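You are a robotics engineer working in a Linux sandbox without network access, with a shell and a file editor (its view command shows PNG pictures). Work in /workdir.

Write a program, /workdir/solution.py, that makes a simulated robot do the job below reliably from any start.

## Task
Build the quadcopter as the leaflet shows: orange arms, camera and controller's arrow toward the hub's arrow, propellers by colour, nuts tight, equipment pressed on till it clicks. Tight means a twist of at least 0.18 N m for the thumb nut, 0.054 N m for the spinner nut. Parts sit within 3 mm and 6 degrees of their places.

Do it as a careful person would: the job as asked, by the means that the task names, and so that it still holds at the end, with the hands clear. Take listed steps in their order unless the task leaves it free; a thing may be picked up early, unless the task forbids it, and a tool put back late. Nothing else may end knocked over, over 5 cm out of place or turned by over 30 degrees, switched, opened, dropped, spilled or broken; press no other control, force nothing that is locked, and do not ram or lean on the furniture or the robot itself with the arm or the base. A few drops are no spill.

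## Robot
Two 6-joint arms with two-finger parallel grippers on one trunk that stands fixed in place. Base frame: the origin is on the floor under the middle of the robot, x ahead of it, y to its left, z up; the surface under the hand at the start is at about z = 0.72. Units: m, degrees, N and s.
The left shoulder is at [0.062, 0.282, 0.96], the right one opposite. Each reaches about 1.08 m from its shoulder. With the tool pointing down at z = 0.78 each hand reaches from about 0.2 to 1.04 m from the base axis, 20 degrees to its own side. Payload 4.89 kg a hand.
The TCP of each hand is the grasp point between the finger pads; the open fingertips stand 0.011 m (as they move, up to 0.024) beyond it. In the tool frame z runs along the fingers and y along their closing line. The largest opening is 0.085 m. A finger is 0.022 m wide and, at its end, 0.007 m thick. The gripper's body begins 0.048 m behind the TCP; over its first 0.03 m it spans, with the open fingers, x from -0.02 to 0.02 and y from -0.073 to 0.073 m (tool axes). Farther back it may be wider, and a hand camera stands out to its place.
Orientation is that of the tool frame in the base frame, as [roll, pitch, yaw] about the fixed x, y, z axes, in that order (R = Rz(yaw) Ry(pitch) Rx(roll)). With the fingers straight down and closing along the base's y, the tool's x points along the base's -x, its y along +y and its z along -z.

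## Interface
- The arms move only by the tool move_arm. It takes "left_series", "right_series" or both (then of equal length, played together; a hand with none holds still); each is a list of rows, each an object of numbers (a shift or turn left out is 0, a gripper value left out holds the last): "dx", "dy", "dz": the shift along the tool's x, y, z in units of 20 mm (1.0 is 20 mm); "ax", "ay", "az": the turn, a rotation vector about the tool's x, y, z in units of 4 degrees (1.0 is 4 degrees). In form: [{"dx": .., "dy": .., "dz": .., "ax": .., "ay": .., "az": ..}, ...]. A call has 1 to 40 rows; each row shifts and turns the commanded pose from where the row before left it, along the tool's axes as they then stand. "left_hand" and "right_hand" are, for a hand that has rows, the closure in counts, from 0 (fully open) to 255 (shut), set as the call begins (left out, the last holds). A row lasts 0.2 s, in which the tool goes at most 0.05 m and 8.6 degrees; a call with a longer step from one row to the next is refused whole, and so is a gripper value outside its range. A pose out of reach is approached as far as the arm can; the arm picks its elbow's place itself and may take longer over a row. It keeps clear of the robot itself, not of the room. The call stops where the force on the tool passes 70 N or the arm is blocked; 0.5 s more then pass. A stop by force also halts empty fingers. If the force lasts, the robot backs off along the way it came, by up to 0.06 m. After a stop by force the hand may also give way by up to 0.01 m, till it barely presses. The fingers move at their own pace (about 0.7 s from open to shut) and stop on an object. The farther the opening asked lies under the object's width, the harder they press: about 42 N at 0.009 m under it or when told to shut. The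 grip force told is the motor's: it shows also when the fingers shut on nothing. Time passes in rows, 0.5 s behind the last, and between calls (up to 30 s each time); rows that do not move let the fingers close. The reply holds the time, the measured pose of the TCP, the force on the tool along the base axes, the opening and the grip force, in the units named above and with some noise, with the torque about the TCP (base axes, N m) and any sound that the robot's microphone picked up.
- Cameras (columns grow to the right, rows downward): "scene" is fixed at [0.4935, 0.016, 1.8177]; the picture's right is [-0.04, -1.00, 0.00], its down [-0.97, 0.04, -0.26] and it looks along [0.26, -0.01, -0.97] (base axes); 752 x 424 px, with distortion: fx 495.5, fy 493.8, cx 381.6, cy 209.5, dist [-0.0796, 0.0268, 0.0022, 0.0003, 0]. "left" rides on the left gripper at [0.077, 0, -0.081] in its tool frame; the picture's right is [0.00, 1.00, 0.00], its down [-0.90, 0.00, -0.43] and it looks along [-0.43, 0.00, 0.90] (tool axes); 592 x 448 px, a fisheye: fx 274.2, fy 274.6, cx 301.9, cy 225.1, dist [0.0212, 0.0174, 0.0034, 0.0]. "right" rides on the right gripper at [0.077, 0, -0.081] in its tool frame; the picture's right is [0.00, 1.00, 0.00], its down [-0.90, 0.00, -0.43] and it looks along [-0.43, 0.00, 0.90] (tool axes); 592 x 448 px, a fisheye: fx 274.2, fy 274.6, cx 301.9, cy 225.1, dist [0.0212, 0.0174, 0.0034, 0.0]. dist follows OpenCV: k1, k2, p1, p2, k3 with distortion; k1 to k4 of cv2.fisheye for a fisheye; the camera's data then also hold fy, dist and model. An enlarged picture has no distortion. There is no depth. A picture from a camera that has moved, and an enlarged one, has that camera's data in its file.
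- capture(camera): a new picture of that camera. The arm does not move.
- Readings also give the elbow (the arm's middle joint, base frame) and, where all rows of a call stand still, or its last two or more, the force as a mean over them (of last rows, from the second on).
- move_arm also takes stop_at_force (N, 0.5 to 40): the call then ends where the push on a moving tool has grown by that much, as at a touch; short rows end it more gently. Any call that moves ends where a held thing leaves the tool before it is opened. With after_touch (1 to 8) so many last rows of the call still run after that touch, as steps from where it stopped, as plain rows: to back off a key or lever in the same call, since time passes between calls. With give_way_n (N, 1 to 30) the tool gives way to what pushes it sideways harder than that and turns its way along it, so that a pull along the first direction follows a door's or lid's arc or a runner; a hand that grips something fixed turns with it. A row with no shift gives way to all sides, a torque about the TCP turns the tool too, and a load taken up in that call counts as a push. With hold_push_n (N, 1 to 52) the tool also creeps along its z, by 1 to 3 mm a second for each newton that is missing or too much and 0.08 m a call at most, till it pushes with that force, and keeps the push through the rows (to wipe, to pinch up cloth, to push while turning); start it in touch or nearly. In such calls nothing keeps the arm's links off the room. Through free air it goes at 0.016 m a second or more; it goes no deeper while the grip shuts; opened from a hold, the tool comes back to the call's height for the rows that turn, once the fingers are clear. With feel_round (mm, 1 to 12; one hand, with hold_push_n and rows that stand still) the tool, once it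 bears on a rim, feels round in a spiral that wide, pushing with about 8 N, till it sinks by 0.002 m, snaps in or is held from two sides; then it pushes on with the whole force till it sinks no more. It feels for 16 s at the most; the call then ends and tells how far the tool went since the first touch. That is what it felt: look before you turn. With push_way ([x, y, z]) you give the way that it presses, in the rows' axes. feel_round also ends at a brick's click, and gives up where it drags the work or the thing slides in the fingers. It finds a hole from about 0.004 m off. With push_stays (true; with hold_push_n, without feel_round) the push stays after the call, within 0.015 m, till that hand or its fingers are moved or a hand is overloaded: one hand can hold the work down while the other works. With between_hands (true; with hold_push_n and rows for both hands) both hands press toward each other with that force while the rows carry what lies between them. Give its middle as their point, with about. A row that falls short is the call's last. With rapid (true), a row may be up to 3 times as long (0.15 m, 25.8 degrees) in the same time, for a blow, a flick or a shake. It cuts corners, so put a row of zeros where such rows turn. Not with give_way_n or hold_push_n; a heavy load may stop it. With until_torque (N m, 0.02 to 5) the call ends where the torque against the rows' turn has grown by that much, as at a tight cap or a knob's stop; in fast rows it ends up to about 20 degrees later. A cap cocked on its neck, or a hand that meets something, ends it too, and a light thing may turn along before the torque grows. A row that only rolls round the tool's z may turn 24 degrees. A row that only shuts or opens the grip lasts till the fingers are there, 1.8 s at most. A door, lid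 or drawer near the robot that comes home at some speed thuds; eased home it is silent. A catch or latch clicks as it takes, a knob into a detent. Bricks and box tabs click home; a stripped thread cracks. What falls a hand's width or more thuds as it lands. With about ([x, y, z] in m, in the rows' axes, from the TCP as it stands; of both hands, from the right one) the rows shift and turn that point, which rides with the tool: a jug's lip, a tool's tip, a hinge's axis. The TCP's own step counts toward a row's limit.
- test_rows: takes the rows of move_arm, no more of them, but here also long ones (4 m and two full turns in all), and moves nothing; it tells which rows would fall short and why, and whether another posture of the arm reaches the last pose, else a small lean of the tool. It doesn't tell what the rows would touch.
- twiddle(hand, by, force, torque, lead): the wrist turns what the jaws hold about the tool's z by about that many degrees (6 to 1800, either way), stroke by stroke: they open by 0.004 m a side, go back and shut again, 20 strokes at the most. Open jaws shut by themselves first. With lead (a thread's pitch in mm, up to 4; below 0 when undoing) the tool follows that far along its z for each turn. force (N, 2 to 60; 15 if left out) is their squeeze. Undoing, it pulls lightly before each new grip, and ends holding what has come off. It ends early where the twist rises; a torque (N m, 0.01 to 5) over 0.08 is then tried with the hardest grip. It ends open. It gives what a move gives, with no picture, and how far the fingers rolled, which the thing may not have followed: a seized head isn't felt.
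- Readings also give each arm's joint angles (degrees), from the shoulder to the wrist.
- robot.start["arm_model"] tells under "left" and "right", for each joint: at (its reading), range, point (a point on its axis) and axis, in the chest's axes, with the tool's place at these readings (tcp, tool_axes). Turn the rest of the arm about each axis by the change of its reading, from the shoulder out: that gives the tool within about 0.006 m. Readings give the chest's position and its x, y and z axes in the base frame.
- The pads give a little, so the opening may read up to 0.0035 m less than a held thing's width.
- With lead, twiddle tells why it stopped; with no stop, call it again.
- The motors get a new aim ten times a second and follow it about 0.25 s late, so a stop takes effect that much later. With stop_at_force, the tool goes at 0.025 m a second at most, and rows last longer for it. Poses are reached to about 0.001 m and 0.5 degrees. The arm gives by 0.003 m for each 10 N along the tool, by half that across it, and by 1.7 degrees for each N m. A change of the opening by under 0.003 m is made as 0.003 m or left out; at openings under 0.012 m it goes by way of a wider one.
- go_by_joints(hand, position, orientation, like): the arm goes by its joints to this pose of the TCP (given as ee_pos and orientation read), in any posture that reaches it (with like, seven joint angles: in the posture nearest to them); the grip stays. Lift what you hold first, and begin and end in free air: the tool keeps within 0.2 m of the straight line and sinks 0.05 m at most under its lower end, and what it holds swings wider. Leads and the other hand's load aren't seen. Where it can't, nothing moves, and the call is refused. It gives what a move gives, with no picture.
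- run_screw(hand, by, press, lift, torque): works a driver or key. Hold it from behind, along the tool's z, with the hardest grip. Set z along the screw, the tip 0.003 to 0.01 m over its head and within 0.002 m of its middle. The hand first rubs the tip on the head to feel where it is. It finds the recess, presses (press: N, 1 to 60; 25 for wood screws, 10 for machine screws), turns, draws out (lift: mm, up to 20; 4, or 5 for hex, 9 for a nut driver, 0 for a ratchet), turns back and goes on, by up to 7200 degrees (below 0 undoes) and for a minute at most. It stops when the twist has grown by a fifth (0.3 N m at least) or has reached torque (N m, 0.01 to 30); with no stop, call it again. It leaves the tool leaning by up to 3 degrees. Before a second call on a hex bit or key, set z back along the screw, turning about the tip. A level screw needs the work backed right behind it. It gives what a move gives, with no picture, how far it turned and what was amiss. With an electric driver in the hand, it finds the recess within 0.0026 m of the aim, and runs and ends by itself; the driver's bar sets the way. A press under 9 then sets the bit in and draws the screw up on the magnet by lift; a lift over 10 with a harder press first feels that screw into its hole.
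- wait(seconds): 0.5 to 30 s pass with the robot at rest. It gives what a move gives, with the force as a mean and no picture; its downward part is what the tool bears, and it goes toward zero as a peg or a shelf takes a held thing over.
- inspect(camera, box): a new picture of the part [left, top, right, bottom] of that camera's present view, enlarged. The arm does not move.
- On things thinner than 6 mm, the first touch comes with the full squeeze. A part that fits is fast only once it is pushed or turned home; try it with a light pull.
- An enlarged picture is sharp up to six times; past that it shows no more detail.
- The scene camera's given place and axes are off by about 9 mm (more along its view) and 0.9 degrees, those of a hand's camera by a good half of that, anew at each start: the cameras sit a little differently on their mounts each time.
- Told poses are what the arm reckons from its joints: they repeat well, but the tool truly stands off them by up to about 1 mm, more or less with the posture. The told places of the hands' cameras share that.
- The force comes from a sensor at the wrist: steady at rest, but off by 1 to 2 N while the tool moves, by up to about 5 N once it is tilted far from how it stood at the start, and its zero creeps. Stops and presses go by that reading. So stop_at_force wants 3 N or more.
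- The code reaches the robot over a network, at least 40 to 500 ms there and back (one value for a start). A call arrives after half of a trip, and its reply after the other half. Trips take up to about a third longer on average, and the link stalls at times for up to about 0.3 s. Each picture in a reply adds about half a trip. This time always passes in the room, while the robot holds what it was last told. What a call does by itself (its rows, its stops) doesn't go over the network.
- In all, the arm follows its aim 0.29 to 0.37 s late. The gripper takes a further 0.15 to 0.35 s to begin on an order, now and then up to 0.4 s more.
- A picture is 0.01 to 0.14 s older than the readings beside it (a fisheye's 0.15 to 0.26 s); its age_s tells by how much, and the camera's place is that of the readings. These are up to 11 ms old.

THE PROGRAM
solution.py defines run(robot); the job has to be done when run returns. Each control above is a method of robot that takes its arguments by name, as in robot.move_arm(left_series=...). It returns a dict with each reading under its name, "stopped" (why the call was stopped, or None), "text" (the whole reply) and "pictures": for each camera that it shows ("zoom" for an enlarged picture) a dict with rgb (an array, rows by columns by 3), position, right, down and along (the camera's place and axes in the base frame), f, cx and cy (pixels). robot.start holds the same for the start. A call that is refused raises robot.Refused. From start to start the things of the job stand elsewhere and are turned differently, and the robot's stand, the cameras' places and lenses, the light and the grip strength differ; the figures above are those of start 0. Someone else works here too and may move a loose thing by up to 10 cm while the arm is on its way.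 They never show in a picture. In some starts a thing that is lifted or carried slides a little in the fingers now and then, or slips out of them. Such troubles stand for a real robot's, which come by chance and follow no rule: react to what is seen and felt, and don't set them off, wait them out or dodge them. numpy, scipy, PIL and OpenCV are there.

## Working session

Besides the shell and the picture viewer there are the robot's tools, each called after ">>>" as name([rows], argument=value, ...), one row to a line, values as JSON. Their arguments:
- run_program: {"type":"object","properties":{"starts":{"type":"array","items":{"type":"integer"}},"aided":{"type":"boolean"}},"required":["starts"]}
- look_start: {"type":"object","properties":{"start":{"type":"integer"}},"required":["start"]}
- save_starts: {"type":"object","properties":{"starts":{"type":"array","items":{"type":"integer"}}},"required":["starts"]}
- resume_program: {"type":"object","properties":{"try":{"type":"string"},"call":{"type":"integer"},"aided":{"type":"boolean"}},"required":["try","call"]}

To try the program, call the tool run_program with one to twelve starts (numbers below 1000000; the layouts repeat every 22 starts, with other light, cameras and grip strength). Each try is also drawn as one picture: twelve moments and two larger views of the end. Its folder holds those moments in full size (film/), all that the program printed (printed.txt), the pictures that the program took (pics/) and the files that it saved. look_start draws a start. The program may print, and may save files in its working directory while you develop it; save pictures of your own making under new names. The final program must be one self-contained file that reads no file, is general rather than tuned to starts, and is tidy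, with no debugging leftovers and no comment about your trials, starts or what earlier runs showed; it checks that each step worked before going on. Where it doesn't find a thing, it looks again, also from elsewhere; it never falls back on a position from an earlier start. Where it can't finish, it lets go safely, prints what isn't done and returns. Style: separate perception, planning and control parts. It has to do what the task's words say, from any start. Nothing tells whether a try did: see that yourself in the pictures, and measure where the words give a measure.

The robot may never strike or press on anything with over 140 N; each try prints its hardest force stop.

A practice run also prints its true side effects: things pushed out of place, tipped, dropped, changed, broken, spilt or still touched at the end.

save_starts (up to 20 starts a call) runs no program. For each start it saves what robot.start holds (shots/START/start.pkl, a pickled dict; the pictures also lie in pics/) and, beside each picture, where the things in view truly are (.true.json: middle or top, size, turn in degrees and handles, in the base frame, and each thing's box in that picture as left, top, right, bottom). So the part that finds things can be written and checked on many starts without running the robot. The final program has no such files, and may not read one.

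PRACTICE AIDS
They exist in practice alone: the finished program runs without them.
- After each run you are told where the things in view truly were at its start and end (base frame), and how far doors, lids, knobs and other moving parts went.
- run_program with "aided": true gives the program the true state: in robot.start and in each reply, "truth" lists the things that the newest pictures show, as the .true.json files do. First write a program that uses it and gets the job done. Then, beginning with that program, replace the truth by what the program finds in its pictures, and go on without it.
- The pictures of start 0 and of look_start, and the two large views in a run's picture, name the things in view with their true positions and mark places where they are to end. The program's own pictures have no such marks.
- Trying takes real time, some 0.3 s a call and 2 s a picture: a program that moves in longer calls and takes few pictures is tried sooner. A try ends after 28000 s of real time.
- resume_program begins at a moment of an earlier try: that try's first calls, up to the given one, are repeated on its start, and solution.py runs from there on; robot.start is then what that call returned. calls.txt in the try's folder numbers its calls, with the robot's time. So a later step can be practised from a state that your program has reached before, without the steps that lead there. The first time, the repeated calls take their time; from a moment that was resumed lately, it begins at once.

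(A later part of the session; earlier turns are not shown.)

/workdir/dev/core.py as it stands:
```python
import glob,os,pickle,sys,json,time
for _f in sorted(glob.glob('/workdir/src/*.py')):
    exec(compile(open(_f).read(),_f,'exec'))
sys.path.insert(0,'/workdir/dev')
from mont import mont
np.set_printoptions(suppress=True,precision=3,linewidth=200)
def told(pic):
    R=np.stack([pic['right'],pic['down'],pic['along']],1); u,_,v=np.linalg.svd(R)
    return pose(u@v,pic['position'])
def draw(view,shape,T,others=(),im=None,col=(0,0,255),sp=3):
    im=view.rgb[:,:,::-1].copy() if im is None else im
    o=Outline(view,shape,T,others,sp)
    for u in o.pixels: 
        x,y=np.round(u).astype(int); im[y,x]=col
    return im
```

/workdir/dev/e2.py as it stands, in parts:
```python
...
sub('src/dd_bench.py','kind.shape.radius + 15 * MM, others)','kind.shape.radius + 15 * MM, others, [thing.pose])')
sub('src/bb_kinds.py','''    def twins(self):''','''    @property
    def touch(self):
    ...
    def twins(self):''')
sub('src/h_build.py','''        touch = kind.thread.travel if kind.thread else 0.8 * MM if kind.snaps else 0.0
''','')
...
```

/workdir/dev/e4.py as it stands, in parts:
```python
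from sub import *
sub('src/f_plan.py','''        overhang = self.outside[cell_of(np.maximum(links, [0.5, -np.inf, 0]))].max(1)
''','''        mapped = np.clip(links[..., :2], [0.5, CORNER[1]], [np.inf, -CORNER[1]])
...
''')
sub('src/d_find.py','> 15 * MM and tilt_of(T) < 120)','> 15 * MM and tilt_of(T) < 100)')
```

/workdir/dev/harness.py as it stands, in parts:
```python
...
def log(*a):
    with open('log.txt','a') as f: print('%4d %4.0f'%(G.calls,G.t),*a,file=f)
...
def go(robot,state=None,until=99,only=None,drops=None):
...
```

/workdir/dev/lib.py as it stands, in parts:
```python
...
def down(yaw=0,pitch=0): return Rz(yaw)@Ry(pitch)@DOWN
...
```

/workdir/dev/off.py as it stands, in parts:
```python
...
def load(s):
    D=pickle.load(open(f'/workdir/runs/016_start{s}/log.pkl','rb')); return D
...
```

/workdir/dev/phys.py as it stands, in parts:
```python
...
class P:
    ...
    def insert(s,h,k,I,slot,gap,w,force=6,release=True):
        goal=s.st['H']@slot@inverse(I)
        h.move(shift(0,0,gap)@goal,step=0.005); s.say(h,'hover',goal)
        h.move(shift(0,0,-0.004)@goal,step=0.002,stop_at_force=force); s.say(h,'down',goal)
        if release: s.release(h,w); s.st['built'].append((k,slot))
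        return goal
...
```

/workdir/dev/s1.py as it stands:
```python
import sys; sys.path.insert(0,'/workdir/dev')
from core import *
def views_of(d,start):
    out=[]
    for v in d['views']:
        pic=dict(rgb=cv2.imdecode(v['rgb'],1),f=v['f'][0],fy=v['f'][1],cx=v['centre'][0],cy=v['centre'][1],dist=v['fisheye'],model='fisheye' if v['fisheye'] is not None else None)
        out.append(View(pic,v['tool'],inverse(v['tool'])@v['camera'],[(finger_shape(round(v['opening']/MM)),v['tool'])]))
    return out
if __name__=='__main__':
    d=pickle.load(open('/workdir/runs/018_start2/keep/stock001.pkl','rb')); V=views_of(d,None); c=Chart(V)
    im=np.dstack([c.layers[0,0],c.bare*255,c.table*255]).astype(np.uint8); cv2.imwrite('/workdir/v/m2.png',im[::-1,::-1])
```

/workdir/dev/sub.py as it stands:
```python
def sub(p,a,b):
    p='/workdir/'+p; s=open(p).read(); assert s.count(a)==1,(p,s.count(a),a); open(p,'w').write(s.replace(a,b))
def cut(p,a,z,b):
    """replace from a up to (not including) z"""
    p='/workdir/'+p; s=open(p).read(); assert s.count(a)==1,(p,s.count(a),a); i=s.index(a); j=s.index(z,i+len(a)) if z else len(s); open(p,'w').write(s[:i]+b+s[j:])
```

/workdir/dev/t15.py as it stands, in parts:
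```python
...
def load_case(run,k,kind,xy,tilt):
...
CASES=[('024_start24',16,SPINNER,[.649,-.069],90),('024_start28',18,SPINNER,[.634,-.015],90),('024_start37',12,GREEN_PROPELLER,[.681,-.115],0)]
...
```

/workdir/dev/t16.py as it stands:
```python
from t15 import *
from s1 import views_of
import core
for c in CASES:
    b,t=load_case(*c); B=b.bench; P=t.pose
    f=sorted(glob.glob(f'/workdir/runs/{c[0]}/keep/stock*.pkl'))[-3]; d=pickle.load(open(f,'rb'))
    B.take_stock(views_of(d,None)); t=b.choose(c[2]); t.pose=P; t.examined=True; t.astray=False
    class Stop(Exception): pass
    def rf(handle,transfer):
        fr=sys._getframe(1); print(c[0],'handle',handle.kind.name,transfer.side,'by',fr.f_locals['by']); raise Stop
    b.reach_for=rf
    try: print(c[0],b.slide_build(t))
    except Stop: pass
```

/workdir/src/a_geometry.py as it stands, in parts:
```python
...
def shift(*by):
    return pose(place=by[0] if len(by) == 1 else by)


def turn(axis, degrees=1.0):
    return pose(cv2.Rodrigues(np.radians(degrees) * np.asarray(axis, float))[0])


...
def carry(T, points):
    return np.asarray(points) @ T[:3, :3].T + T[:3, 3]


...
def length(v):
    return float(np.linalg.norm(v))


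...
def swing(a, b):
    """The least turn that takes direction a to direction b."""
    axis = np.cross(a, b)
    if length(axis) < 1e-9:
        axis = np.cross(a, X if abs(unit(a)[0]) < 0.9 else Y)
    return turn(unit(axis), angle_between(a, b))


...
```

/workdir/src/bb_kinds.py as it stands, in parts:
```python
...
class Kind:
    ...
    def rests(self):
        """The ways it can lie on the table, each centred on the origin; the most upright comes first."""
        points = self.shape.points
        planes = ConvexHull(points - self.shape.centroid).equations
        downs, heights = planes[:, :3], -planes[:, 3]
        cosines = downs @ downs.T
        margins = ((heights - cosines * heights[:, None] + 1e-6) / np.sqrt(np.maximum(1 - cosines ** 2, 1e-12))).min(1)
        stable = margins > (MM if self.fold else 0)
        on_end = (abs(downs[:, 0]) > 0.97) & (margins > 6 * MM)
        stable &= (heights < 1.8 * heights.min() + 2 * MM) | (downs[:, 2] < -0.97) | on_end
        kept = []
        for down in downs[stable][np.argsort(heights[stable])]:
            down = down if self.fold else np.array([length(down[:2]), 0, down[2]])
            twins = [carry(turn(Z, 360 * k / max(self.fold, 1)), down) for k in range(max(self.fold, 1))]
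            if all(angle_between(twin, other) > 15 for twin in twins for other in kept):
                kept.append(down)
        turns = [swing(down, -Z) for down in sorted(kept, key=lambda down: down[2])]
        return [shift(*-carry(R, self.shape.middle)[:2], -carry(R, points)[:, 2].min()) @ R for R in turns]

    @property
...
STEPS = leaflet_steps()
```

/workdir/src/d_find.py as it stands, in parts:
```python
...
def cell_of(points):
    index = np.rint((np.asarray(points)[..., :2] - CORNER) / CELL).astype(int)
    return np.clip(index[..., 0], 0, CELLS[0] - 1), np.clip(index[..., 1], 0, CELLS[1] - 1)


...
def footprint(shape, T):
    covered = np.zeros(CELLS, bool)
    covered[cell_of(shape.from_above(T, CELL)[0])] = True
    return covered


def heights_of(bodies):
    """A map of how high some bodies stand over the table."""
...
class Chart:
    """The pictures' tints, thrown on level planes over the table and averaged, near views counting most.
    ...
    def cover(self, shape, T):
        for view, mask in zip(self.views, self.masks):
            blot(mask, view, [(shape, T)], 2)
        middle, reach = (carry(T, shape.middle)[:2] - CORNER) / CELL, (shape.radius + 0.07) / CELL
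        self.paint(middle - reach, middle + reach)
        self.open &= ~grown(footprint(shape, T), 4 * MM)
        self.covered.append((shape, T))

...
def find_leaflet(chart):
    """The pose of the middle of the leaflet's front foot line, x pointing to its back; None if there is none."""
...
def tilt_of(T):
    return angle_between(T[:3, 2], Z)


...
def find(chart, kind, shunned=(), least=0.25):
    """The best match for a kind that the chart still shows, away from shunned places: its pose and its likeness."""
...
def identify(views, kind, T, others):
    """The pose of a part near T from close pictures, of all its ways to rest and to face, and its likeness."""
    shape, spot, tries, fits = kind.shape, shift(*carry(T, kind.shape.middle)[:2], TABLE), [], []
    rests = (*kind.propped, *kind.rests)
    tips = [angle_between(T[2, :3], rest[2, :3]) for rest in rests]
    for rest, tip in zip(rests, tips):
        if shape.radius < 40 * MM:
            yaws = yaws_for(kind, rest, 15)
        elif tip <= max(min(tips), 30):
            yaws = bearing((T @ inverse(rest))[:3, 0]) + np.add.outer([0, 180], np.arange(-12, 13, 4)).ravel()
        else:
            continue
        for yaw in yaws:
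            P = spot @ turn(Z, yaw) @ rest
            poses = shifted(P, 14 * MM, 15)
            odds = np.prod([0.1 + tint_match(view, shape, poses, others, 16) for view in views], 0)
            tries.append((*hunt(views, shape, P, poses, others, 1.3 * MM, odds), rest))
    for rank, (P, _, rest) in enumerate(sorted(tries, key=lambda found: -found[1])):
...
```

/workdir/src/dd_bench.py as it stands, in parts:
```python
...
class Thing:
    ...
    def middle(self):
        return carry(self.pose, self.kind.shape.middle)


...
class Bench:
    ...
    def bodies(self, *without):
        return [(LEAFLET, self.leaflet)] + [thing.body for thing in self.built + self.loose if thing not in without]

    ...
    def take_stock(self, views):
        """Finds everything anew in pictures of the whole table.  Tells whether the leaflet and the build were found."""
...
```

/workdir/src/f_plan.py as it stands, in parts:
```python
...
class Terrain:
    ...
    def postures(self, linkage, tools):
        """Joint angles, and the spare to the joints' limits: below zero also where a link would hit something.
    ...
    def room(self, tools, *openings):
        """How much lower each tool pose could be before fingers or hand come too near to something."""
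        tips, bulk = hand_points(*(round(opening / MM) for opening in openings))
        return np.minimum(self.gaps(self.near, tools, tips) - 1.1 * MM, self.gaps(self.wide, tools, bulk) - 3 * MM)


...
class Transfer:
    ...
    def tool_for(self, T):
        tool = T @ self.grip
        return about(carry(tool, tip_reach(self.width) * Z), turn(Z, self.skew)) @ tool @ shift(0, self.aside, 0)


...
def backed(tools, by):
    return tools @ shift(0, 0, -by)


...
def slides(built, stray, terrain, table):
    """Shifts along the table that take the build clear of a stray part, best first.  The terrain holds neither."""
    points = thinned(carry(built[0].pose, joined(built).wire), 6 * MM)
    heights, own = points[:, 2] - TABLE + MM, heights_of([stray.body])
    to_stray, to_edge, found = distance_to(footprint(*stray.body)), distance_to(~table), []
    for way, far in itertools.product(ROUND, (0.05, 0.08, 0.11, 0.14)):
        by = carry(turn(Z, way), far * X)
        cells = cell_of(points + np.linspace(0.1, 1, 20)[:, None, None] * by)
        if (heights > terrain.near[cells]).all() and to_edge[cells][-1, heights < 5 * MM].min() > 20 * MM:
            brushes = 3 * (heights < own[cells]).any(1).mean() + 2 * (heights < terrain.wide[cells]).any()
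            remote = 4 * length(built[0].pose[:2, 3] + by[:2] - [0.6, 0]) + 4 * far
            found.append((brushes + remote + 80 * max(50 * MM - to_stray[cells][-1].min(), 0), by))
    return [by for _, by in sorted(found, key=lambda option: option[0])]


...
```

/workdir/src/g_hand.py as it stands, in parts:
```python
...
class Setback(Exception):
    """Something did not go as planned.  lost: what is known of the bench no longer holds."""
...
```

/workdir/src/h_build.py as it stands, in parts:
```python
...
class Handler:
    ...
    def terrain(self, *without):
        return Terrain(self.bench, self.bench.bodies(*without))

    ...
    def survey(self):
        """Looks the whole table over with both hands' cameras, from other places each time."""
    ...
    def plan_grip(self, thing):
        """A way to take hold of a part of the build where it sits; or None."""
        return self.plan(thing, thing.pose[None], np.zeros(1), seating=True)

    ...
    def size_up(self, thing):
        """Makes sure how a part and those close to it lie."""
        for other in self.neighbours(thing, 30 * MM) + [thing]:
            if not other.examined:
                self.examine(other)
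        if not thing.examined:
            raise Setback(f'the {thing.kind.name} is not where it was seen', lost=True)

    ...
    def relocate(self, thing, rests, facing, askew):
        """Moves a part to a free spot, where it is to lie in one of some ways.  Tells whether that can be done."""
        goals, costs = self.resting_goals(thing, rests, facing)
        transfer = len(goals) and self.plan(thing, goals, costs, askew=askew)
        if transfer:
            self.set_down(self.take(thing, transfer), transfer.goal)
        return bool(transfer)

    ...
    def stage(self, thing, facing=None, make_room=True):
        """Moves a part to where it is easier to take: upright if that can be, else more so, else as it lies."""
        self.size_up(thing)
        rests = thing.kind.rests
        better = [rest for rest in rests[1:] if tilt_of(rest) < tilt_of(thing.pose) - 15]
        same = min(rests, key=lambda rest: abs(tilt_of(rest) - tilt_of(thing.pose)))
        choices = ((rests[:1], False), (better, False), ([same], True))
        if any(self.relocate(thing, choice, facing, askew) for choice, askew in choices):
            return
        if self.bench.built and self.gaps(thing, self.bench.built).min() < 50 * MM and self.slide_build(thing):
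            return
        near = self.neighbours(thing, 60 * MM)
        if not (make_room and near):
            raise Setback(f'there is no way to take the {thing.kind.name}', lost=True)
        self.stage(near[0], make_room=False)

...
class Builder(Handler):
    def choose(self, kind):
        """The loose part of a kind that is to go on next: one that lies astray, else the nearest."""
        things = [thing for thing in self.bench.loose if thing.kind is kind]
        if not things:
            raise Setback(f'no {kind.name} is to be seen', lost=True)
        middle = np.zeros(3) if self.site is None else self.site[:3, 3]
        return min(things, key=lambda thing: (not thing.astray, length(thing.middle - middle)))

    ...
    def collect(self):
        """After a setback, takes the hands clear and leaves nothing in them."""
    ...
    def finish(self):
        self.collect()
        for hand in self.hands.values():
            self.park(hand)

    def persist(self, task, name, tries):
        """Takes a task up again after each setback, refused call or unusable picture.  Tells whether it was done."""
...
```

```bash
cd /workdir; for s in 25 33; do echo == $s; grep -v "reach_for\|sight_grip\|mount" runs/025_start$s/log.txt | cut -c1-170; done
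```

```text
== 25
  24   40    stock True missing [] cpu15
  46  128    stock True missing [] cpu12
  46  128 rests [0, 90, 90, 180] 1
  50  160    identify canopy #3 q0.65 at [884.8 -586.9 720.0] moved [2.0 -0.3 0.0] tr [0.8 0.1 0.1] y-0 t0/0 cpu2
  50  160 CANOPY tilt 0.0 False
  50  160   TAKE canopy right [-1.5 0.0 7.4] lean 30/60 skew 0 open 60 to [553.0 -272.2 762.6] t90
  55  177    shut 44.1 F [-1.7 -1.0 -1.4]
  59  186    held #6 q0.52 [0.6 -0.0 0.1] [0.1 0.9 -0.0] tr [-0.6 -0.6 -0.1] y19 t91/90 
  62  193    lower from [-0.6 0.0 10.6] to [0.5 -0.4 -0.1] touch F [-0.9 -2.8 1.8]
  64  198 to end True
  64  198 SETBACK again False
  68  209    identify canopy #7 q0.09 at [556.1 -231.6 741.9] moved [2.1 15.6 -20.7] tr [-19.9 -27.4 7.9] y-35 t90/180 cpu2
  68  209    locate canopy #8 q0.64 at [583.0 -217.0 747.4] tr [1.0 -0.0 -0.7] y0 t180/180 cpu2
  68  209    identify canopy #9 q0.75 at [582.9 -217.0 748.2] moved [-0.1 -0.0 0.8] tr [0.9 -0.0 0.1] y0 t180/180 cpu1
  68  209 CANOPY tilt 180.0 False
  68  209 A True
  68  209 CANOPY tilt 180.0 False
  68  209   TAKE canopy left [-4.2 0.0 14.2] lean 45/45 skew 0 open 60 to [553.0 -247.8 762.6] t90
  74  250    shut 44.1 F [0.4 0.3 4.3]
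  78  259    held #12 q0.62 [-0.4 -0.0 -0.1] [-0.0 -0.0 0.0] tr [0.2 -0.3 -0.1] y44 t90/91 
  81  266    lower from [0.2 0.3 9.3] to [-0.1 -0.4 -0.1] touch F [1.7 0.1 2.4]
  83  271 SETBACK again False
  88  287    identify canopy #13 q0.11 at [557.3 -248.3 741.9] moved [8.9 3.6 -20.7] tr [8.9 3.6 -21.1] y-65 t90/90 cpu2
  88  287    locate canopy #14 q0.51 at [553.4 -247.1 762.2] tr [0.4 0.7 -0.8] y-80 t90/90 cpu2
  88  287    identify canopy #15 q0.06 at [558.8 -255.5 748.2] moved [-1.6 3.8 -28.1] tr [-1.2 4.5 -28.9] y-67 t180/90 cpu1
  88  287 CANOPY tilt 90.03947157149473 True
  88  287   TAKE canopy right [-0.7 0.0 9.3] lean 45/45 skew 0 open 60 to [560.0 -260.0 720.0] t0
  93  314    shut 44.1 F [0.5 -1.6 1.9]
  97  323    held #18 q0.55 [-0.0 -0.1 0.0] [-0.0 0.2 0.1] tr [0.8 0.8 -1.4] y0 t0/1 
 100  331    lower from [-0.3 0.7 10.0] to [-0.0 -0.2 -0.5] touch F [-2.5 -1.7 -2.0]
 102  336 SETBACK again False
 106  345    identify canopy #19 q0.44 at [560.1 -260.0 720.0] moved [0.1 -0.0 0.0] tr [0.1 1.0 0.1] y-1 t0/0 cpu2
 106  345 CANOPY tilt 0.0 False
 106  345 B True
 107  353 END cpu 86 mem 481 MB
== 33
  24   35    stock True missing [] cpu13
  45  109    stock True missing [] cpu12
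  45  109 rests [0, 90, 90, 180] 1
  49  141    identify spinner nut #3 q0.43 at [905.8 -422.0 729.0] moved [0.5 4.1 0.0] tr - cpu2
  53  155    identify canopy #4 q0.69 at [981.4 -426.1 720.0] moved [1.7 0.2 -0.0] tr [-0.6 -0.1 0.1] y0 t0/0 cpu2
  53  155 CANOPY tilt 0.0 False
  53  155   TAKE canopy right [-1.5 0.0 7.4] lean 30/60 skew 0 open 60 to [502.9 -292.2 762.6] t90
  58  172    shut 0.0 F [0.6 0.3 0.6]
  60  177 SETBACK the fingers did not close on the canopy as they should False
  64  189    identify canopy #6 q0.01 at [996.4 -418.7 720.0] moved [14.9 7.9 0.0] tr [-62.6 32.3 0.1] y32 t0/0 cpu1
  64  189    locate canopy #7 q0.00 at [985.5 -429.2 720.0] tr [-73.5 21.8 0.1] y15 t0/0 cpu2
  64  189 SETBACK the canopy is not where it was seen True
  89  230    stock True missing [] cpu12
  93  252    identify canopy #9 q0.69 at [1059.1 -450.9 720.0] moved [1.5 0.4 0.0] tr [0.1 0.1 0.1] y-0 t0/0 cpu2
  93  252 CANOPY tilt 0.0 False
  93  252   TAKE canopy right [-0.7 0.0 9.3] lean 45/45 skew 28 open 77 to [510.0 -280.0 720.0] t0
  98  266    shut 44.0 F [1.3 -0.5 1.2]
 102  275    held #12 q0.66 [-0.0 0.0 0.2] [-0.0 -0.0 -0.0] tr [-0.3 0.7 -0.7] y0 t0/0 
 105  282    lower from [-0.1 0.4 10.5] to [0.2 -0.3 -0.1] touch F [0.9 2.0 -0.1]
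 107  286 to end True
 107  286 SETBACK again False
 111  295    identify canopy #13 q0.70 at [510.5 -280.3 720.0] moved [0.5 -0.3 0.0] tr [-0.5 -0.3 0.1] y-0 t0/0 cpu1
 111  295 CANOPY tilt 0.0 False
 111  295   TAKE canopy left [-0.7 0.0 9.3] lean 45/45 skew 0 open 60 to [563.0 287.8 762.6] t90
 118  316    shut 44.0 F [-0.5 0.3 0.5]
 122  325    held #16 q0.57 [0.6 0.1 -0.1] [-0.2 0.3 0.1] tr [0.9 -1.4 -0.6] y-77 t90/89 
 125  331    lower from [0.3 -0.7 9.5] to [-0.2 0.4 0.4] touch F [-0.1 -0.4 1.9]
 127  335 to end True
 127  335 SETBACK again False
 131  343    identify canopy #17 q0.06 at [589.4 328.9 741.9] moved [13.9 16.0 -20.7] tr [-12.1 -29.0 7.9] y-75 t90/180 cpu2
 131  343    locate canopy #18 q0.32 at [601.5 350.1 751.0] tr [3.1 6.8 3.2] y-0 t168/180 cpu2
 131  343    identify canopy #19 q0.61 at [596.4 345.0 748.2] moved [-2.7 -6.8 -3.1] tr [0.4 0.0 0.1] y-0 t180/180 cpu1
 131  343 CANOPY tilt 180.0 False
 131  343 A True
 131  343 CANOPY tilt 180.0 False
 131  343   TAKE canopy right [-4.2 0.0 14.2] lean 45/45 skew 0 open 60 to [502.9 -267.8 762.6] t90
 137  379    shut 44.0 F [-0.3 -1.9 1.6]
 141  387    held #22 q0.58 [-0.4 -0.0 0.0] [0.1 -0.7 0.1] tr [-0.6 0.2 -4.7] y-4 t91/89 
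 144  394    lower from [0.7 0.5 9.7] to [-0.4 0.2 -3.9] NO TOUCH F [1.5 0.4 0.9]
 146  398 SETBACK again False
 150  406    identify canopy #23 q0.06 at [536.1 -305.4 741.9] moved [15.9 -15.6 -20.7] tr [-15.1 35.4 7.9] y-75 t90/180 cpu2
 150  406    locate canopy #24 q0.64 at [540.2 -331.1 749.1] tr [-0.3 -0.1 1.0] y0 t178/180 cpu2
 150  406    identify canopy #25 q0.72 at [540.4 -331.0 748.2] moved [-0.3 0.1 -0.9] tr [-0.6 -0.0 0.1] y0 t180/180 cpu1
 150  406 CANOPY tilt 180.0 False
 150  406   TAKE canopy right [-0.4 0.0 16.7] lean 30/60 skew 0 open 60 to [563.0 287.8 762.6] t90
 155  439    shut 44.0 F [0.1 0.9 0.3]
 159  448    held #28 q0.66 [-0.3 -0.0 -0.1] [0.0 -0.0 0.1] tr [0.9 0.5 -0.1] y64 t90/90 
 162  454    lower from [-0.3 0.2 9.6] to [0.0 -0.3 0.3] touch F [0.1 -1.2 2.4]
 164  459 SETBACK again False
 169  474    identify canopy #29 q0.05 at [592.0 329.3 741.9] moved [16.1 16.4 -20.7] tr [-11.9 -33.6 7.9] y-84 t90/180 cpu2
 169  474    locate canopy #30 q0.47 at [600.7 350.5 745.7] tr [1.6 1.3 -2.3] y0 t174/180 cpu2
 169  474    identify canopy #31 q0.64 at [598.3 349.7 748.2] moved [-1.3 -1.6 2.4] tr [0.3 -0.3 0.1] y0 t180/180 cpu1
 169  474 CANOPY tilt 180.0 False
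 169  474   TAKE canopy left [0.4 -0.0 16.7] lean 30/60 skew 0 open 60 to [502.9 -267.8 762.6] t90
 174  507    shut 44.0 F [-0.6 -0.1 0.2]
 178  516    held #34 q0.65 [-0.3 -0.0 -0.1] [0.2 0.4 0.7] tr [0.5 -0.3 0.0] y-12 t90/90 
 181  522    lower from [-0.0 -0.6 9.2] to [-0.1 -0.4 0.4] touch F [-1.0 -0.8 2.3]
 183  526 SETBACK again False
 188  542    identify canopy #35 q0.04 at [524.3 -307.4 762.6] moved [7.3 -15.2 0.0] tr [-22.7 34.8 28.6] y-88 t90/180 cpu1
 188  542    locate canopy #36 q0.62 at [539.8 -329.8 748.8] tr [-0.6 0.5 0.7] y-0 t178/180 cpu2
 188  542    identify canopy #37 q0.62 at [539.7 -329.7 748.2] moved [0.3 -0.2 -0.6] tr [-0.3 0.3 0.1] y-0 t180/180 cpu1
 188  542 CANOPY tilt 180.0 False
 188  542   TAKE canopy right [-0.4 0.0 16.7] lean 30/60 skew 0 open 60 to [563.0 287.8 762.6] t90
 193  576    shut 44.0 F [-0.3 1.2 0.3]
 197  586    held #40 q0.65 [-0.4 -0.0 -0.1] [0.0 -0.2 0.1] tr [0.9 0.6 0.1] y-13 t90/90 
 200  592    lower from [0.5 0.0 9.6] to [0.3 0.1 0.2] touch F [0.3 -1.4 2.3]
 202  596 SETBACK again False
 207  612    identify canopy #41 q0.04 at [587.5 330.2 741.9] moved [15.6 16.3 -20.7] tr [-14.4 -35.7 7.9] y-68 t90/180 cpu2
 207  612    locate canopy #42 q0.66 at [599.7 351.6 749.3] tr [-0.7 -0.4 1.2] y-0 t179/180 cpu2
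 207  612    identify canopy #43 q0.63 at [599.7 351.6 748.2] moved [0.3 -0.0 -1.1] tr [-0.3 -0.4 0.1] y-0 t180/180 cpu1
 207  612 CANOPY tilt 180.0 False
 207  612   TAKE canopy left [0.4 -0.0 16.7] lean 30/60 skew 0 open 60 to [502.9 -267.8 762.6] t90
 212  644    shut 44.0 F [-0.9 -0.4 0.6]
 216  653    held #46 q0.67 [-0.5 0.1 -0.1] [0.2 0.6 0.2] tr [0.5 -0.1 -0.0] y22 t90/89 
 219  660    lower from [-0.3 -0.1 10.2] to [-0.5 -0.2 0.7] touch F [0.0 -0.6 2.6]
 221  664 SETBACK again False
 221  664 B False
 222  670 END cpu 178 mem 636 MB
```

```bash
cd /workdir; sed -n '108,150p' runs/024_start23/log.txt | cut -c1-170; grep -h "identify top deck" runs/02[0-4]*/log.txt | awk '{print $7}' | sort | uniq -c | tr '\n' ' '
```

```text
 259  604    sight_grip blackarm #62 q0.65 [0.1 0.0 0.1] [0.1 0.1 0.1] tr [0.4 -0.4 -0.2] y0 t11/11
 262  610    held #63 q0.66 [-0.0 -0.1 -0.0] [0.2 -0.2 0.1] tr [-0.3 -0.8 0.9] y0 t1/0 
 262  610    sight_anchors hub #64 q0.56 [0.2 -0.5 0.4] [-0.0 -0.0 -0.4] tr [-0.3 -0.1 0.5] y0 t0/0
 264  613    held #65 q0.70 [-0.0 0.0 -0.0] [-0.0 -0.1 -0.1] tr [-0.6 -0.5 0.5] y0 t0/0 
 264  613    sight_anchors hub #66 q0.62 [-0.3 0.4 0.2] [0.0 0.0 0.0] tr [-0.6 0.3 0.8] y0 t0/0
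 266  618    lower from [0.7 0.0 13.0] to [0.2 0.3 0.5] touch F [-0.5 0.7 1.8]
 270  624    sight_anchors hub #67 q0.45 [0.2 0.0 0.0] [0.0 -0.0 -0.1] tr [-0.4 0.3 0.8] y0 t0/0
 270  624    sits blackarm #68 q0.69 [-0.5 0.4 0.0] [-0.0 -0.0 0.3] tr [0.4 -0.5 0.8] y-0 t0/0
 270  624 DONE 4 h0 a0 a1 a-2 a1
 270  624 STEP 5 top deck cpu 110
 275  639    identify top deck #69 q0.63 at [991.2 320.1 728.6] moved [3.1 1.2 -2.3] tr [-0.2 0.3 0.5] y-0 t9/9 cpu6
 275  639   TAKE top deck left [64.0 0.0 -1.0] lean 9/0 skew 0 open 64 to [588.6 59.3 749.3] t0
 277  652    reach_for topdeck #70 q0.64 [0.2 -0.1 0.0] [-0.0 -0.0 -0.0] tr [-0.0 0.2 0.5] y-0 t9/9
 280  659    shut 48.0 F [-1.1 1.4 1.3]
 281  659    sight_grip topdeck #71 q0.59 [0.5 0.1 0.4] [-0.4 -0.2 0.2] tr [0.3 0.2 0.6] y-0 t10/9
 283  667 DROP top deck r 119 z 113
 284  669 SETBACK dropped True
 284  669 STEP 5 top deck cpu 117
 310  707    follow build #72 q0.50 [0.0 -0.2 -0.1] [-0.0 -0.0 0.2] 
 310  707    follow build #73 q0.50 [0.0 0.0 -0.1] [-0.0 -0.0 0.0] 
 310  707    stock True missing [] cpu10
 314  726    identify top deck #75 q0.30 at [661.4 241.1 729.2] moved [0.1 -0.1 0.1] tr [0.8 -0.0 13.5] y180 t2/178 cpu5
 314  726   TAKE top deck left [64.0 0.0 -1.0] lean 2/0 skew 0 open 64 to [588.6 59.1 749.2] t0
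 316  739    reach_for topdeck #76 q0.22 [-0.2 0.2 0.0] [-0.0 0.0 -0.0] tr [0.5 0.2 13.5] y180 t2/178
 319  745    shut 48.0 F [-0.3 0.8 1.8]
 320  745    sight_grip topdeck #77 q0.24 [0.4 0.5 -0.6] [-0.6 0.3 -0.6] tr [0.9 0.0 13.1] y179 t3/178
 323  754    held #78 q0.24 [0.1 0.1 0.2] [0.4 0.0 -0.1] tr [0.5 0.3 12.3] y180 t1/179 
 323  754    sight_anchors build #79 q0.53 [1.3 1.3 0.2] [-0.0 -0.0 -0.4] 
 323  754 SETBACK the top deck sits badly in the fingers False
 323  754 STEP 5 top deck cpu 136
 325  759 STEP 5 top deck cpu 136
 325  759 STEP 5 top deck cpu 136
 325  759 STEP 5 top deck cpu 136
 325  759 STEP 5 top deck cpu 136
 325  759 STEP 5 top deck cpu 136
 325  759 STEP 5 top deck cpu 136
 325  759 STEP 5 top deck cpu 137
 325  759 END cpu 137 mem 531 MB
      1 q0.07       1 q0.30       3 q0.63       2 q0.66       1 q0.68       3 q0.69       5 q0.70       1 q0.71       2 q0.72       6 q0.73       6 q0.75       7 q0.76       4 q0.77       2 q0.78       1 q0.81 
```

```bash
cd /workdir; cat > /tmp/e3.py <<'EOF'
import sys; sys.path.insert(0,'/workdir/dev')
from sub import *
sub('src/bb_kinds.py','''        on_end = (abs(downs[:, 0]) > 0.97) & (margins > 6 * MM)
        stable &= (heights < 1.8 * heights.min() + 2 * MM) | (downs[:, 2] < -0.97) | on_end
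''','''        stable &= (heights < 1.8 * heights.min() + 2 * MM) | (downs[:, 2] < -0.97) | (margins > 0.6 * heights)
''')
sub('src/bb_kinds.py','''        turns = [swing(down, -Z) for down in sorted(kept, key=lambda down: down[2])]
        return [shift(*-carry(R, self.shape.middle)[:2], -carry(R, points)[:, 2].min()) @ R for R in turns]
''','''        return [self.laid(swing(down, -Z)) for down in sorted(kept, key=lambda down: down[2])]

    @property
    def tipping(self):
        """Poses on an end's lower edge, from which it tips into the upright one."""
        return [self.laid(turn(Y, tilt)) for tilt in (-58, 58)]

    def laid(self, R):
        return shift(*-carry(R, self.shape.middle)[:2], -carry(R, self.shape.points)[:, 2].min()) @ R
''')
sub('src/bb_kinds.py','''        points = self.shape.points
        planes = ConvexHull(points - self.shape.centroid).equations''','''        planes = ConvexHull(self.shape.points - self.shape.centroid).equations''')
sub('src/h_build.py','''        choices = ((rests[:1], False), (better, False), ([same], True))
''','''        tipping = thing.kind.tipping if tilt_of(thing.pose) > 165 and not thing.astray else []
        choices = ((rests[:1], False), (better, False), (tipping, False), ([same], True))
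''')
sub('src/d_find.py','''        elif tip <= max(min(tips), 30):
''','''        elif tip <= max(min(tips), 30) or tip > 160:
''')
EOF
python3 /tmp/e3.py; cd dev; python3 - <<'EOF'
from core import *
for k in {s.kind for s in STEPS}: print(k.name,[round(tilt_of(r)) for r in k.rests],end='; ')
EOF
cat t14.py; cat t2.py
```

```text
battery [0, 89, 180]; hub [0]; canopy [0, 90, 180]; thumb nut [0, 90, 180]; spinner nut [0, 90, 109, 180]; white propeller [0, 71, 112, 180]; black arm [11, 90, 90]; controller [0, 90, 90, 90, 90, 179]; top deck [0, 177]; camera [0, 90, 90, 90, 90, 180]; mast [0, 83, 180]; orange arm [11, 90, 90]; green propeller [0, 71, 112, 180]; """redo identifications of a kind"""
from s1 import *
KN={s.kind.name:s.kind for s in STEPS}
n=0
for f in sorted(glob.glob('/workdir/runs/02[23]_start*/keep/id*.pkl')):
    d=pickle.load(open(f,'rb'))
    if d['kind']!=sys.argv[1]: continue
    k=KN[d['kind']]; V=views_of(d,None); P,q=identify(V,k,d['T'],[(KN[a].shape,T) for a,T in d['others']]); n+=1
    old=likeness(V,k.shape,d['P'],[(KN[a].shape,T) for a,T in d['others']])
    if angle_between(P[:3,2],d['P'][:3,2])>8 or length(P[:3,3]-d['P'][:3,3])>.0015: print(f[14:],'t%.0f %.2f -> t%.0f %.2f'%(tilt_of(d['P']),old.mean(),tilt_of(P),q.mean()),flush=True)
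print(n)
from off import *
PAL=np.float32([(133,175,175),(0,0,0),(255,255,255),(0,0,0),(255,140,0),(100,160,0),(255,0,0),(0,0,255),(160,0,255),(0,200,0)])
def pic(c,k): return np.uint8(np.clip(np.moveaxis(c.layers[k],0,-1)/255@PAL,0,255))[:,:,::-1].copy()
ORDER=sorted([s.kind for s in STEPS],key=lambda k:-len(k.shape.from_above(np.eye(4),CELL)[0]))
ims=[]; out={}
for s in map(int,sys.argv[1:]):
    D,vs=survey(s); t0=time.time(); c=Chart(vs); im=pic(c,1); L=find_leaflet(c); c.cover(LEAFLET,L); line=[]; th=[]
    for k in ORDER:
        T=find(c,k)
        if T is None: line.append(f'MISSING {k.name}'); continue
        th.append((k.name,T)); c.cover(k.shape,T)
        m=carry(T,k.shape.middle); tr=[t for t in D['truth'] if k in NAMES[t['name']]]
        tilt=angle_between(T[:3,2],Z)
        if tr:
            t=min(tr,key=lambda t:length(m-t['centre'])); e=length(m-t['centre'])*1000
            dy=wrap(bearing(T[:3,0])-t['yaw']+(0 if 'arm' in t['name'] or 'prop' in t['name'] else 90),360/k.fold) if k.fold else 0
            if e>4 or abs(dy)>5 or abs(tilt-t['tilt'])>3 or c.last[1]<0.4: line.append('%s e%.1f y%.0f t%.0f/%d s%.2f'%(k.name,e,dy,tilt,t['tilt'],c.last[1]))
        else: line.append('(%.2f,%.2f)s%.2f'%(m[0],m[1],c.last[1]))
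    find(c,SPINNER); line.append('extra %s'%(c.last and round(c.last[1],2)))
    H=c.leftovers([]); tab=c.table; out[s]=dict(things=th,table=tab,leaflet=L,left=H)
    print(s,'t%.0f'%(time.time()-t0),'; '.join(line))
    for sh,T in c.covered:
        f=footprint(sh,T); im[f&~ndimage.binary_erosion(f)]=(255,0,255)
    im[H>0.005]=(0,80,120); im[H>0.015]=(0,40,60); im[H>0.025]=(255,255,0); im[tab&~ndimage.binary_erosion(tab)]=(0,255,0)
    ims.append(im[::-1,::-1][40:440,80:740])
mont(ims[:6],'/workdir/v/m.png',3)
if len(out)>8: pickle.dump(out,open('found16.pkl','wb'))
```

```bash
cd /workdir; python3 - <<'EOF'
import sys; sys.path.insert(0,'/workdir/dev')
from sub import *
sub('src/d_find.py','''        elif tip <= max(min(tips), 30) or tip > 160:
''','''        elif tip <= max(min(tips), 30) or (kind.propped and tip > 160):
''')
EOF
cd dev; sed -i "s#runs/02\[23\]_start#runs/02[1234]_start#" t14.py; (python3 t14.py "top deck" > /tmp/a.txt 2>&1 &); cat > t17.py <<'EOF'
"""deck in all first stocks"""
from s1 import *
KN={s.kind.name:s.kind for s in STEPS}
for f in sorted(glob.glob('/workdir/runs/02[1234]_start*/keep/stock002.pkl')+glob.glob('/workdir/runs/02[1234]_start*/keep/stock001.pkl')):
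    d=pickle.load(open(f,'rb')); c=Chart(views_of(d,None)); c.cover(LEAFLET,find_leaflet(c)); T,q=find(c,DECK); old=[T for n,T in d['loose'] if n=='top deck'][0]
    print(f[14:25],'t%.0f/%.0f q%.2f d%.0f'%(tilt_of(T),tilt_of(old),q,1000*length(T[:3,3]-old[:3,3])),end='; ',flush=True)
EOF
python3 t17.py; sleep 100; cat /tmp/a.txt
```

```text
021_start0/ t1/1 q0.69 d0; 021_start0/ t1/1 q0.69 d0; 021_start1/ t9/9 q0.56 d0; 021_start1/ t9/9 q0.63 d0; 021_start13 t1/1 q0.48 d0; 021_start13 t1/1 q0.66 d0; 021_start18 t4/4 q0.52 d0; 021_start18 t5/5 q0.59 d0; 021_start8/ t5/5 q0.68 d0; 021_start8/ t5/5 q0.69 d0; 021_start9/ t8/8 q0.62 d0; 021_start9/ t7/7 q0.61 d0; 022_start14 t7/7 q0.65 d0; 022_start14 t7/7 q0.70 d0; 022_start16 t1/1 q0.49 d0; 022_start16 t1/1 q0.73 d0; 022_start17 t6/6 q0.59 d0; 022_start17 t6/6 q0.65 d0; 022_start19 t5/5 q0.55 d0; 022_start19 t4/4 q0.50 d0; 022_start3/ t4/4 q0.61 d0; 022_start3/ t4/4 q0.68 d0; 022_start4/ t4/4 q0.62 d0; 022_start4/ t5/5 q0.69 d0; 023_start24 t5/5 q0.66 d0; 023_start24 t5/5 q0.71 d0; 023_start28 t0/0 q0.61 d0; 023_start28 t1/1 q0.66 d0; 023_start29 t6/6 q0.51 d0; 023_start29 t9/9 q0.68 d0; 023_start32 t1/1 q0.58 d0; 023_start32 t1/1 q0.71 d0; 023_start33 t4/4 q0.62 d0; 023_start33 t4/4 q0.67 d0; 023_start37 t0/0 q0.65 d0; 023_start37 t0/0 q0.66 d0; 024_start23 t7/7 q0.48 d0; 024_start23 t8/8 q0.54 d0; 024_start24 t5/5 q0.60 d0; 024_start24 t6/6 q0.71 d0; 024_start25 t4/4 q0.67 d0; 024_start25 t5/5 q0.71 d0; 024_start28 t1/1 q0.60 d0; 024_start28 t1/1 q0.67 d0; 024_start33 t4/4 q0.63 d0; 024_start33 t4/4 q0.67 d0; 024_start37 t0/0 q0.65 d0; 024_start37 t0/0 q0.67 d0; 024_start23/keep/id075.pkl t2 0.31 -> t178 0.80
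29
```

```bash
cd /workdir/dev; cat > t16b.py <<'EOF'
from t15 import *
from s1 import views_of
c=CASES[0]
b,t=load_case(*c); B=b.bench; P=t.pose
f=sorted(glob.glob(f'/workdir/runs/{c[0]}/keep/stock*.pkl'))[-3]; d=pickle.load(open(f,'rb'))
B.take_stock(views_of(d,None)); t=b.choose(c[2]); print([(x.kind.name,x.middle.round(3),x.astray) for x in B.loose]); t.pose=P; t.examined=True; t.astray=False
built=B.built; terrain=b.terrain(*built)
grips=[(h,tr) for h in built[1:5] if (tr:=b.plan_grip(h))]; print([(h.kind.name,tr.side) for h,tr in grips])
sh=slides(built,t,b.terrain(t,*built),B.table); print(len(sh))
for by in sh[:20]:
  for h,tr in grips:
    tools = np.array([shift(share * by) @ tr.tool_for(h.pose) for share in np.linspace(0, 1, 15)])
    spare = terrain.postures(b.linkages[tr.side], np.vstack([tools, backed(tools, LOOK_BACK)]))[1]
    print(by,spare.min().round(),terrain.room(tools,tr.opening).min().round(4))
H=heights_of(B.bodies()); im=np.uint8(np.clip(H/0.09,0,1)*255); im=np.dstack([im,im,np.maximum(np.uint8(footprint(*t.body))*255,im)]); im[...,0]=np.maximum(im[...,0],np.uint8(B.leftovers>0)*200); im[...,1]=np.maximum(im[...,1],60*B.table);cc=cell_of(built[0].middle)
cv2.imwrite('/workdir/v/m.png',cv2.resize(im[max(cc[0]-140,0):cc[0]+140,cc[1]-140:cc[1]+140][::-1,::-1],(560,560),interpolation=0))
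EOF
python3 t16b.py; rm -rf keep dump log.txt
```

```text
[('spinner nut', array([ 0.869, -0.406,  0.729]), False), ('spinner nut', array([ 0.93 , -0.394,  0.729]), False), ('spinner nut', array([ 0.659, -0.073,  0.729]), False)]
[('orange arm', 'right'), ('orange arm', 'right')]
0
```

View /workdir/v/m.png

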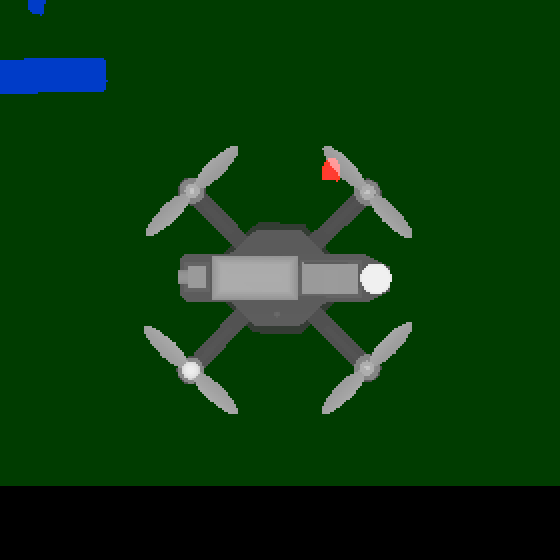

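```bash
cd /workdir/dev; cat >> t16b.py <<'EOF'
print([(x.kind.name,round(1000*(carry(x.pose,x.kind.shape.points)[:,2].min()-TABLE),1)) for x in built[:5]])
EOF
python3 t16b.py | tail -1; python3 - <<'EOF'
from sub import *
sub('src/f_plan.py','heights, own = points[:, 2] - TABLE + MM, heights_of([stray.body])','heights, own = np.maximum(points[:, 2] - TABLE, 0) + MM, heights_of([stray.body])')
EOF
python3 t16.py;  rm -rf keep dump log.txt; cat > /workdir/solution.py <<'EOF'
import sys; sys.path.insert(0,'/workdir/dev')
from harness import *
def flip(b):
    b.survey()
    hub=b.choose(HUB); others=[t for t in b.bench.loose if t is not hub]
    fixed=(b.bench.leftovers>0)|footprint(LEAFLET,b.bench.leaflet)
    b.site=shift(0.45,0.0,TABLE)
    for K in (CANOPY,DECK):
        def state():
            t=b.choose(K); b.size_up(t); log('STATE tilt',tilt_of(t.pose),t.astray); return t
        def turn_over():
            t=state()
            if tilt_of(t.pose)<20:
                log('over',b.relocate(t,[K.laid(turn(Y,a)) for a in (-118,118)],None,False) or b.relocate(t,K.rests[:1],0,True)); raise Setback('again')
        def back():
            t=state()
            if tilt_of(t.pose)>20: b.stage(t,0); raise Setback('again')
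        def guarded(f):
            b.collect()
            if b.lost: b.survey()
            f()
        log('A',b.persist(lambda: guarded(turn_over),'a',4)); log('B',b.persist(lambda: guarded(back),'b',4))
    b.finish()
def run(robot): go(robot, only=flip)
EOF
```

```text
[('hub', np.float64(-0.6)), ('orange arm', np.float64(0.3)), ('black arm', np.float64(-1.4)), ('orange arm', np.float64(-1.0)), ('black arm', np.float64(-0.4))]
024_start24 handle orange arm right by [-0.069  0.04   0.   ]
024_start28 handle orange arm left by [-0.135  0.036  0.   ]
024_start37 handle orange arm right by [0.04  0.069 0.   ]
```

>>> run_program(starts=[25,33], aided=true)

```text
start 25: the program ran to its end; ended at 606 s after 169 calls; force stops 0; side effects: none; picture: runs/026_start25/film.png
truly, at the start (base frame, m): quadcopter hub middle [0.785, -0.181, 0.743], turned 85.0 degrees; motor arm middle [0.663, -0.134, 0.748], turned 104.0 degrees; motor arm middle [0.655, 0.149, 0.755], turned -157.0 degrees; motor arm middle [0.679, 0.094, 0.755], turned -157.0 degrees; motor arm middle [0.632, 0.204, 0.755], turned -157.0 degrees; top deck middle [0.876, 0.24, 0.736], turned 9.0 degrees; small propeller middle [0.673, -0.335, 0.725], turned 32.0 degrees; small propeller middle [0.698, -0.458, 0.725], turned 4.0 degrees; small propeller middle [0.691, -0.42, 0.725], turned 0.0 degrees; small propeller middle [0.643, -0.552, 0.725], turned 19.0 degrees; thumb nut middle [0.826, 0.021, 0.726], turned 6.0 degrees; flight controller middle [0.878, -0.365, 0.727], turned 72.0 degrees; small battery middle [0.865, -0.302, 0.731], turned -111.0 degrees; nose camera middle [0.953, -0.471, 0.731], turned 173.0 degrees; snap canopy middle [0.884, -0.587, 0.734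], turned -61.0 degrees; compass mast middle [0.814, -0.463, 0.734], turned 49.0 degrees
truly, at the end (base frame, m): quadcopter hub middle [0.785, -0.181, 0.743], turned 85.0 degrees; motor arm middle [0.663, -0.134, 0.748], turned 104.0 degrees; motor arm middle [0.655, 0.149, 0.755], turned -157.0 degrees; motor arm middle [0.679, 0.094, 0.755], turned -157.0 degrees; motor arm middle [0.632, 0.204, 0.755], turned -157.0 degrees; top deck middle [0.475, -0.263, 0.728], turned -151.0 degrees; small propeller middle [0.673, -0.335, 0.725], turned 32.0 degrees; small propeller middle [0.698, -0.458, 0.725], turned 4.0 degrees; small propeller middle [0.691, -0.42, 0.725], turned 0.0 degrees; small propeller middle [0.643, -0.552, 0.725], turned 19.0 degrees; thumb nut middle [0.826, 0.021, 0.726], turned 6.0 degrees; flight controller middle [0.878, -0.365, 0.727], turned 72.0 degrees; small battery middle [0.865, -0.302, 0.731], turned -111.0 degrees; nose camera middle [0.953, -0.471, 0.731], turned 173.0 degrees; snap canopy middle [0.454, 0.221, 0.734], turned -31.0 degrees; compass mast middle [0.814, -0.463, 0.734], turned 49.0 degrees
a: again.
b: again.
a: again.
a: again.
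b: again.
b: again.

start 33: the program crashed; ended at 78 s after 34 calls; force stops 0; side effects: none; picture: runs/026_start33/film.png
truly, at the start (base frame, m): quadcopter hub middle [0.773, 0.046, 0.743], turned 72.0 degrees; motor arm middle [0.695, 0.172, 0.748], turned 161.0 degrees; motor arm middle [0.681, 0.422, 0.748], turned -85.0 degrees; motor arm middle [0.78, 0.288, 0.755], turned 178.0 degrees; motor arm middle [0.785, 0.408, 0.755], turned 178.0 degrees; top deck middle [1.015, 0.356, 0.736], turned 79.0 degrees; small propeller middle [0.641, -0.045, 0.725], turned -120.0 degrees; small propeller middle [0.637, -0.194, 0.725], turned 162.0 degrees; small propeller middle [0.686, -0.278, 0.725], turned 28.0 degrees; small propeller middle [0.624, -0.426, 0.725], turned 37.0 degrees; thumb nut middle [0.944, 0.086, 0.726], turned 86.0 degrees; flight controller middle [0.796, -0.075, 0.727], turned -160.0 degrees; small battery middle [0.986, -0.315, 0.731], turned 149.0 degrees; nose camera middle [0.874, -0.281, 0.731], turned -98.0 degrees; snap canopy middle [0.982, -0.426, 0.734], turned -148.0 degrees; compass mast middle [0.944, -0.097, 0.734], turned 7.0 degrees
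truly, at the end (base frame, m): quadcopter hub middle [0.835, 0.105, 0.743], turned 74.0 degrees; motor arm middle [0.695, 0.172, 0.748], turned 161.0 degrees; motor arm middle [0.681, 0.422, 0.748], turned -85.0 degrees; motor arm middle [0.78, 0.288, 0.755], turned 178.0 degrees; motor arm middle [0.785, 0.408, 0.755], turned 178.0 degrees; top deck middle [1.015, 0.356, 0.736], turned 79.0 degrees; small propeller middle [0.641, -0.045, 0.725], turned -120.0 degrees; small propeller middle [0.637, -0.194, 0.725], turned 162.0 degrees; small propeller middle [0.686, -0.278, 0.725], turned 28.0 degrees; small propeller middle [0.624, -0.426, 0.725], turned 37.0 degrees; thumb nut middle [0.944, 0.086, 0.726], turned 86.0 degrees; flight controller middle [0.796, -0.075, 0.727], turned -160.0 degrees; small battery middle [0.986, -0.315, 0.731], turned 149.0 degrees; nose camera middle [0.874, -0.281, 0.731], turned -98.0 degrees; snap canopy middle [0.982, -0.426, 0.734], turned -148.0 degrees; compass mast middle [0.944, -0.097, 0.734], turned 7.0 degrees
Traceback (most recent call last):
  File "solution.py", line 24, in run
    def run(robot): go(robot, only=flip)
                    ~~^^^^^^^^^^^^^^^^^^
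  File "/workdir/dev/harness.py", line 141, in go
    if only: only(Builder(Spy(robot)))
             ~~~~^^^^^^^^^^^^^^^^^^^^^
  File "solution.py", line 4, in flip
    b.survey()
    ~~~~~~~~^^
  File "/workdir/src/h_build.py", line 65, in survey
    self.calibrate(self.engage(side))
    ~~~~~~~~~~~~~~^^^^^^^^^^^^^^^^^^^
  File "/workdir/src/h_build.py", line 83, in calibrate
    raise Setback(f'the {hand.side} camera does not show the hub as it should', lost=True)
core.Setback: the left camera does not show the hub as it should
```

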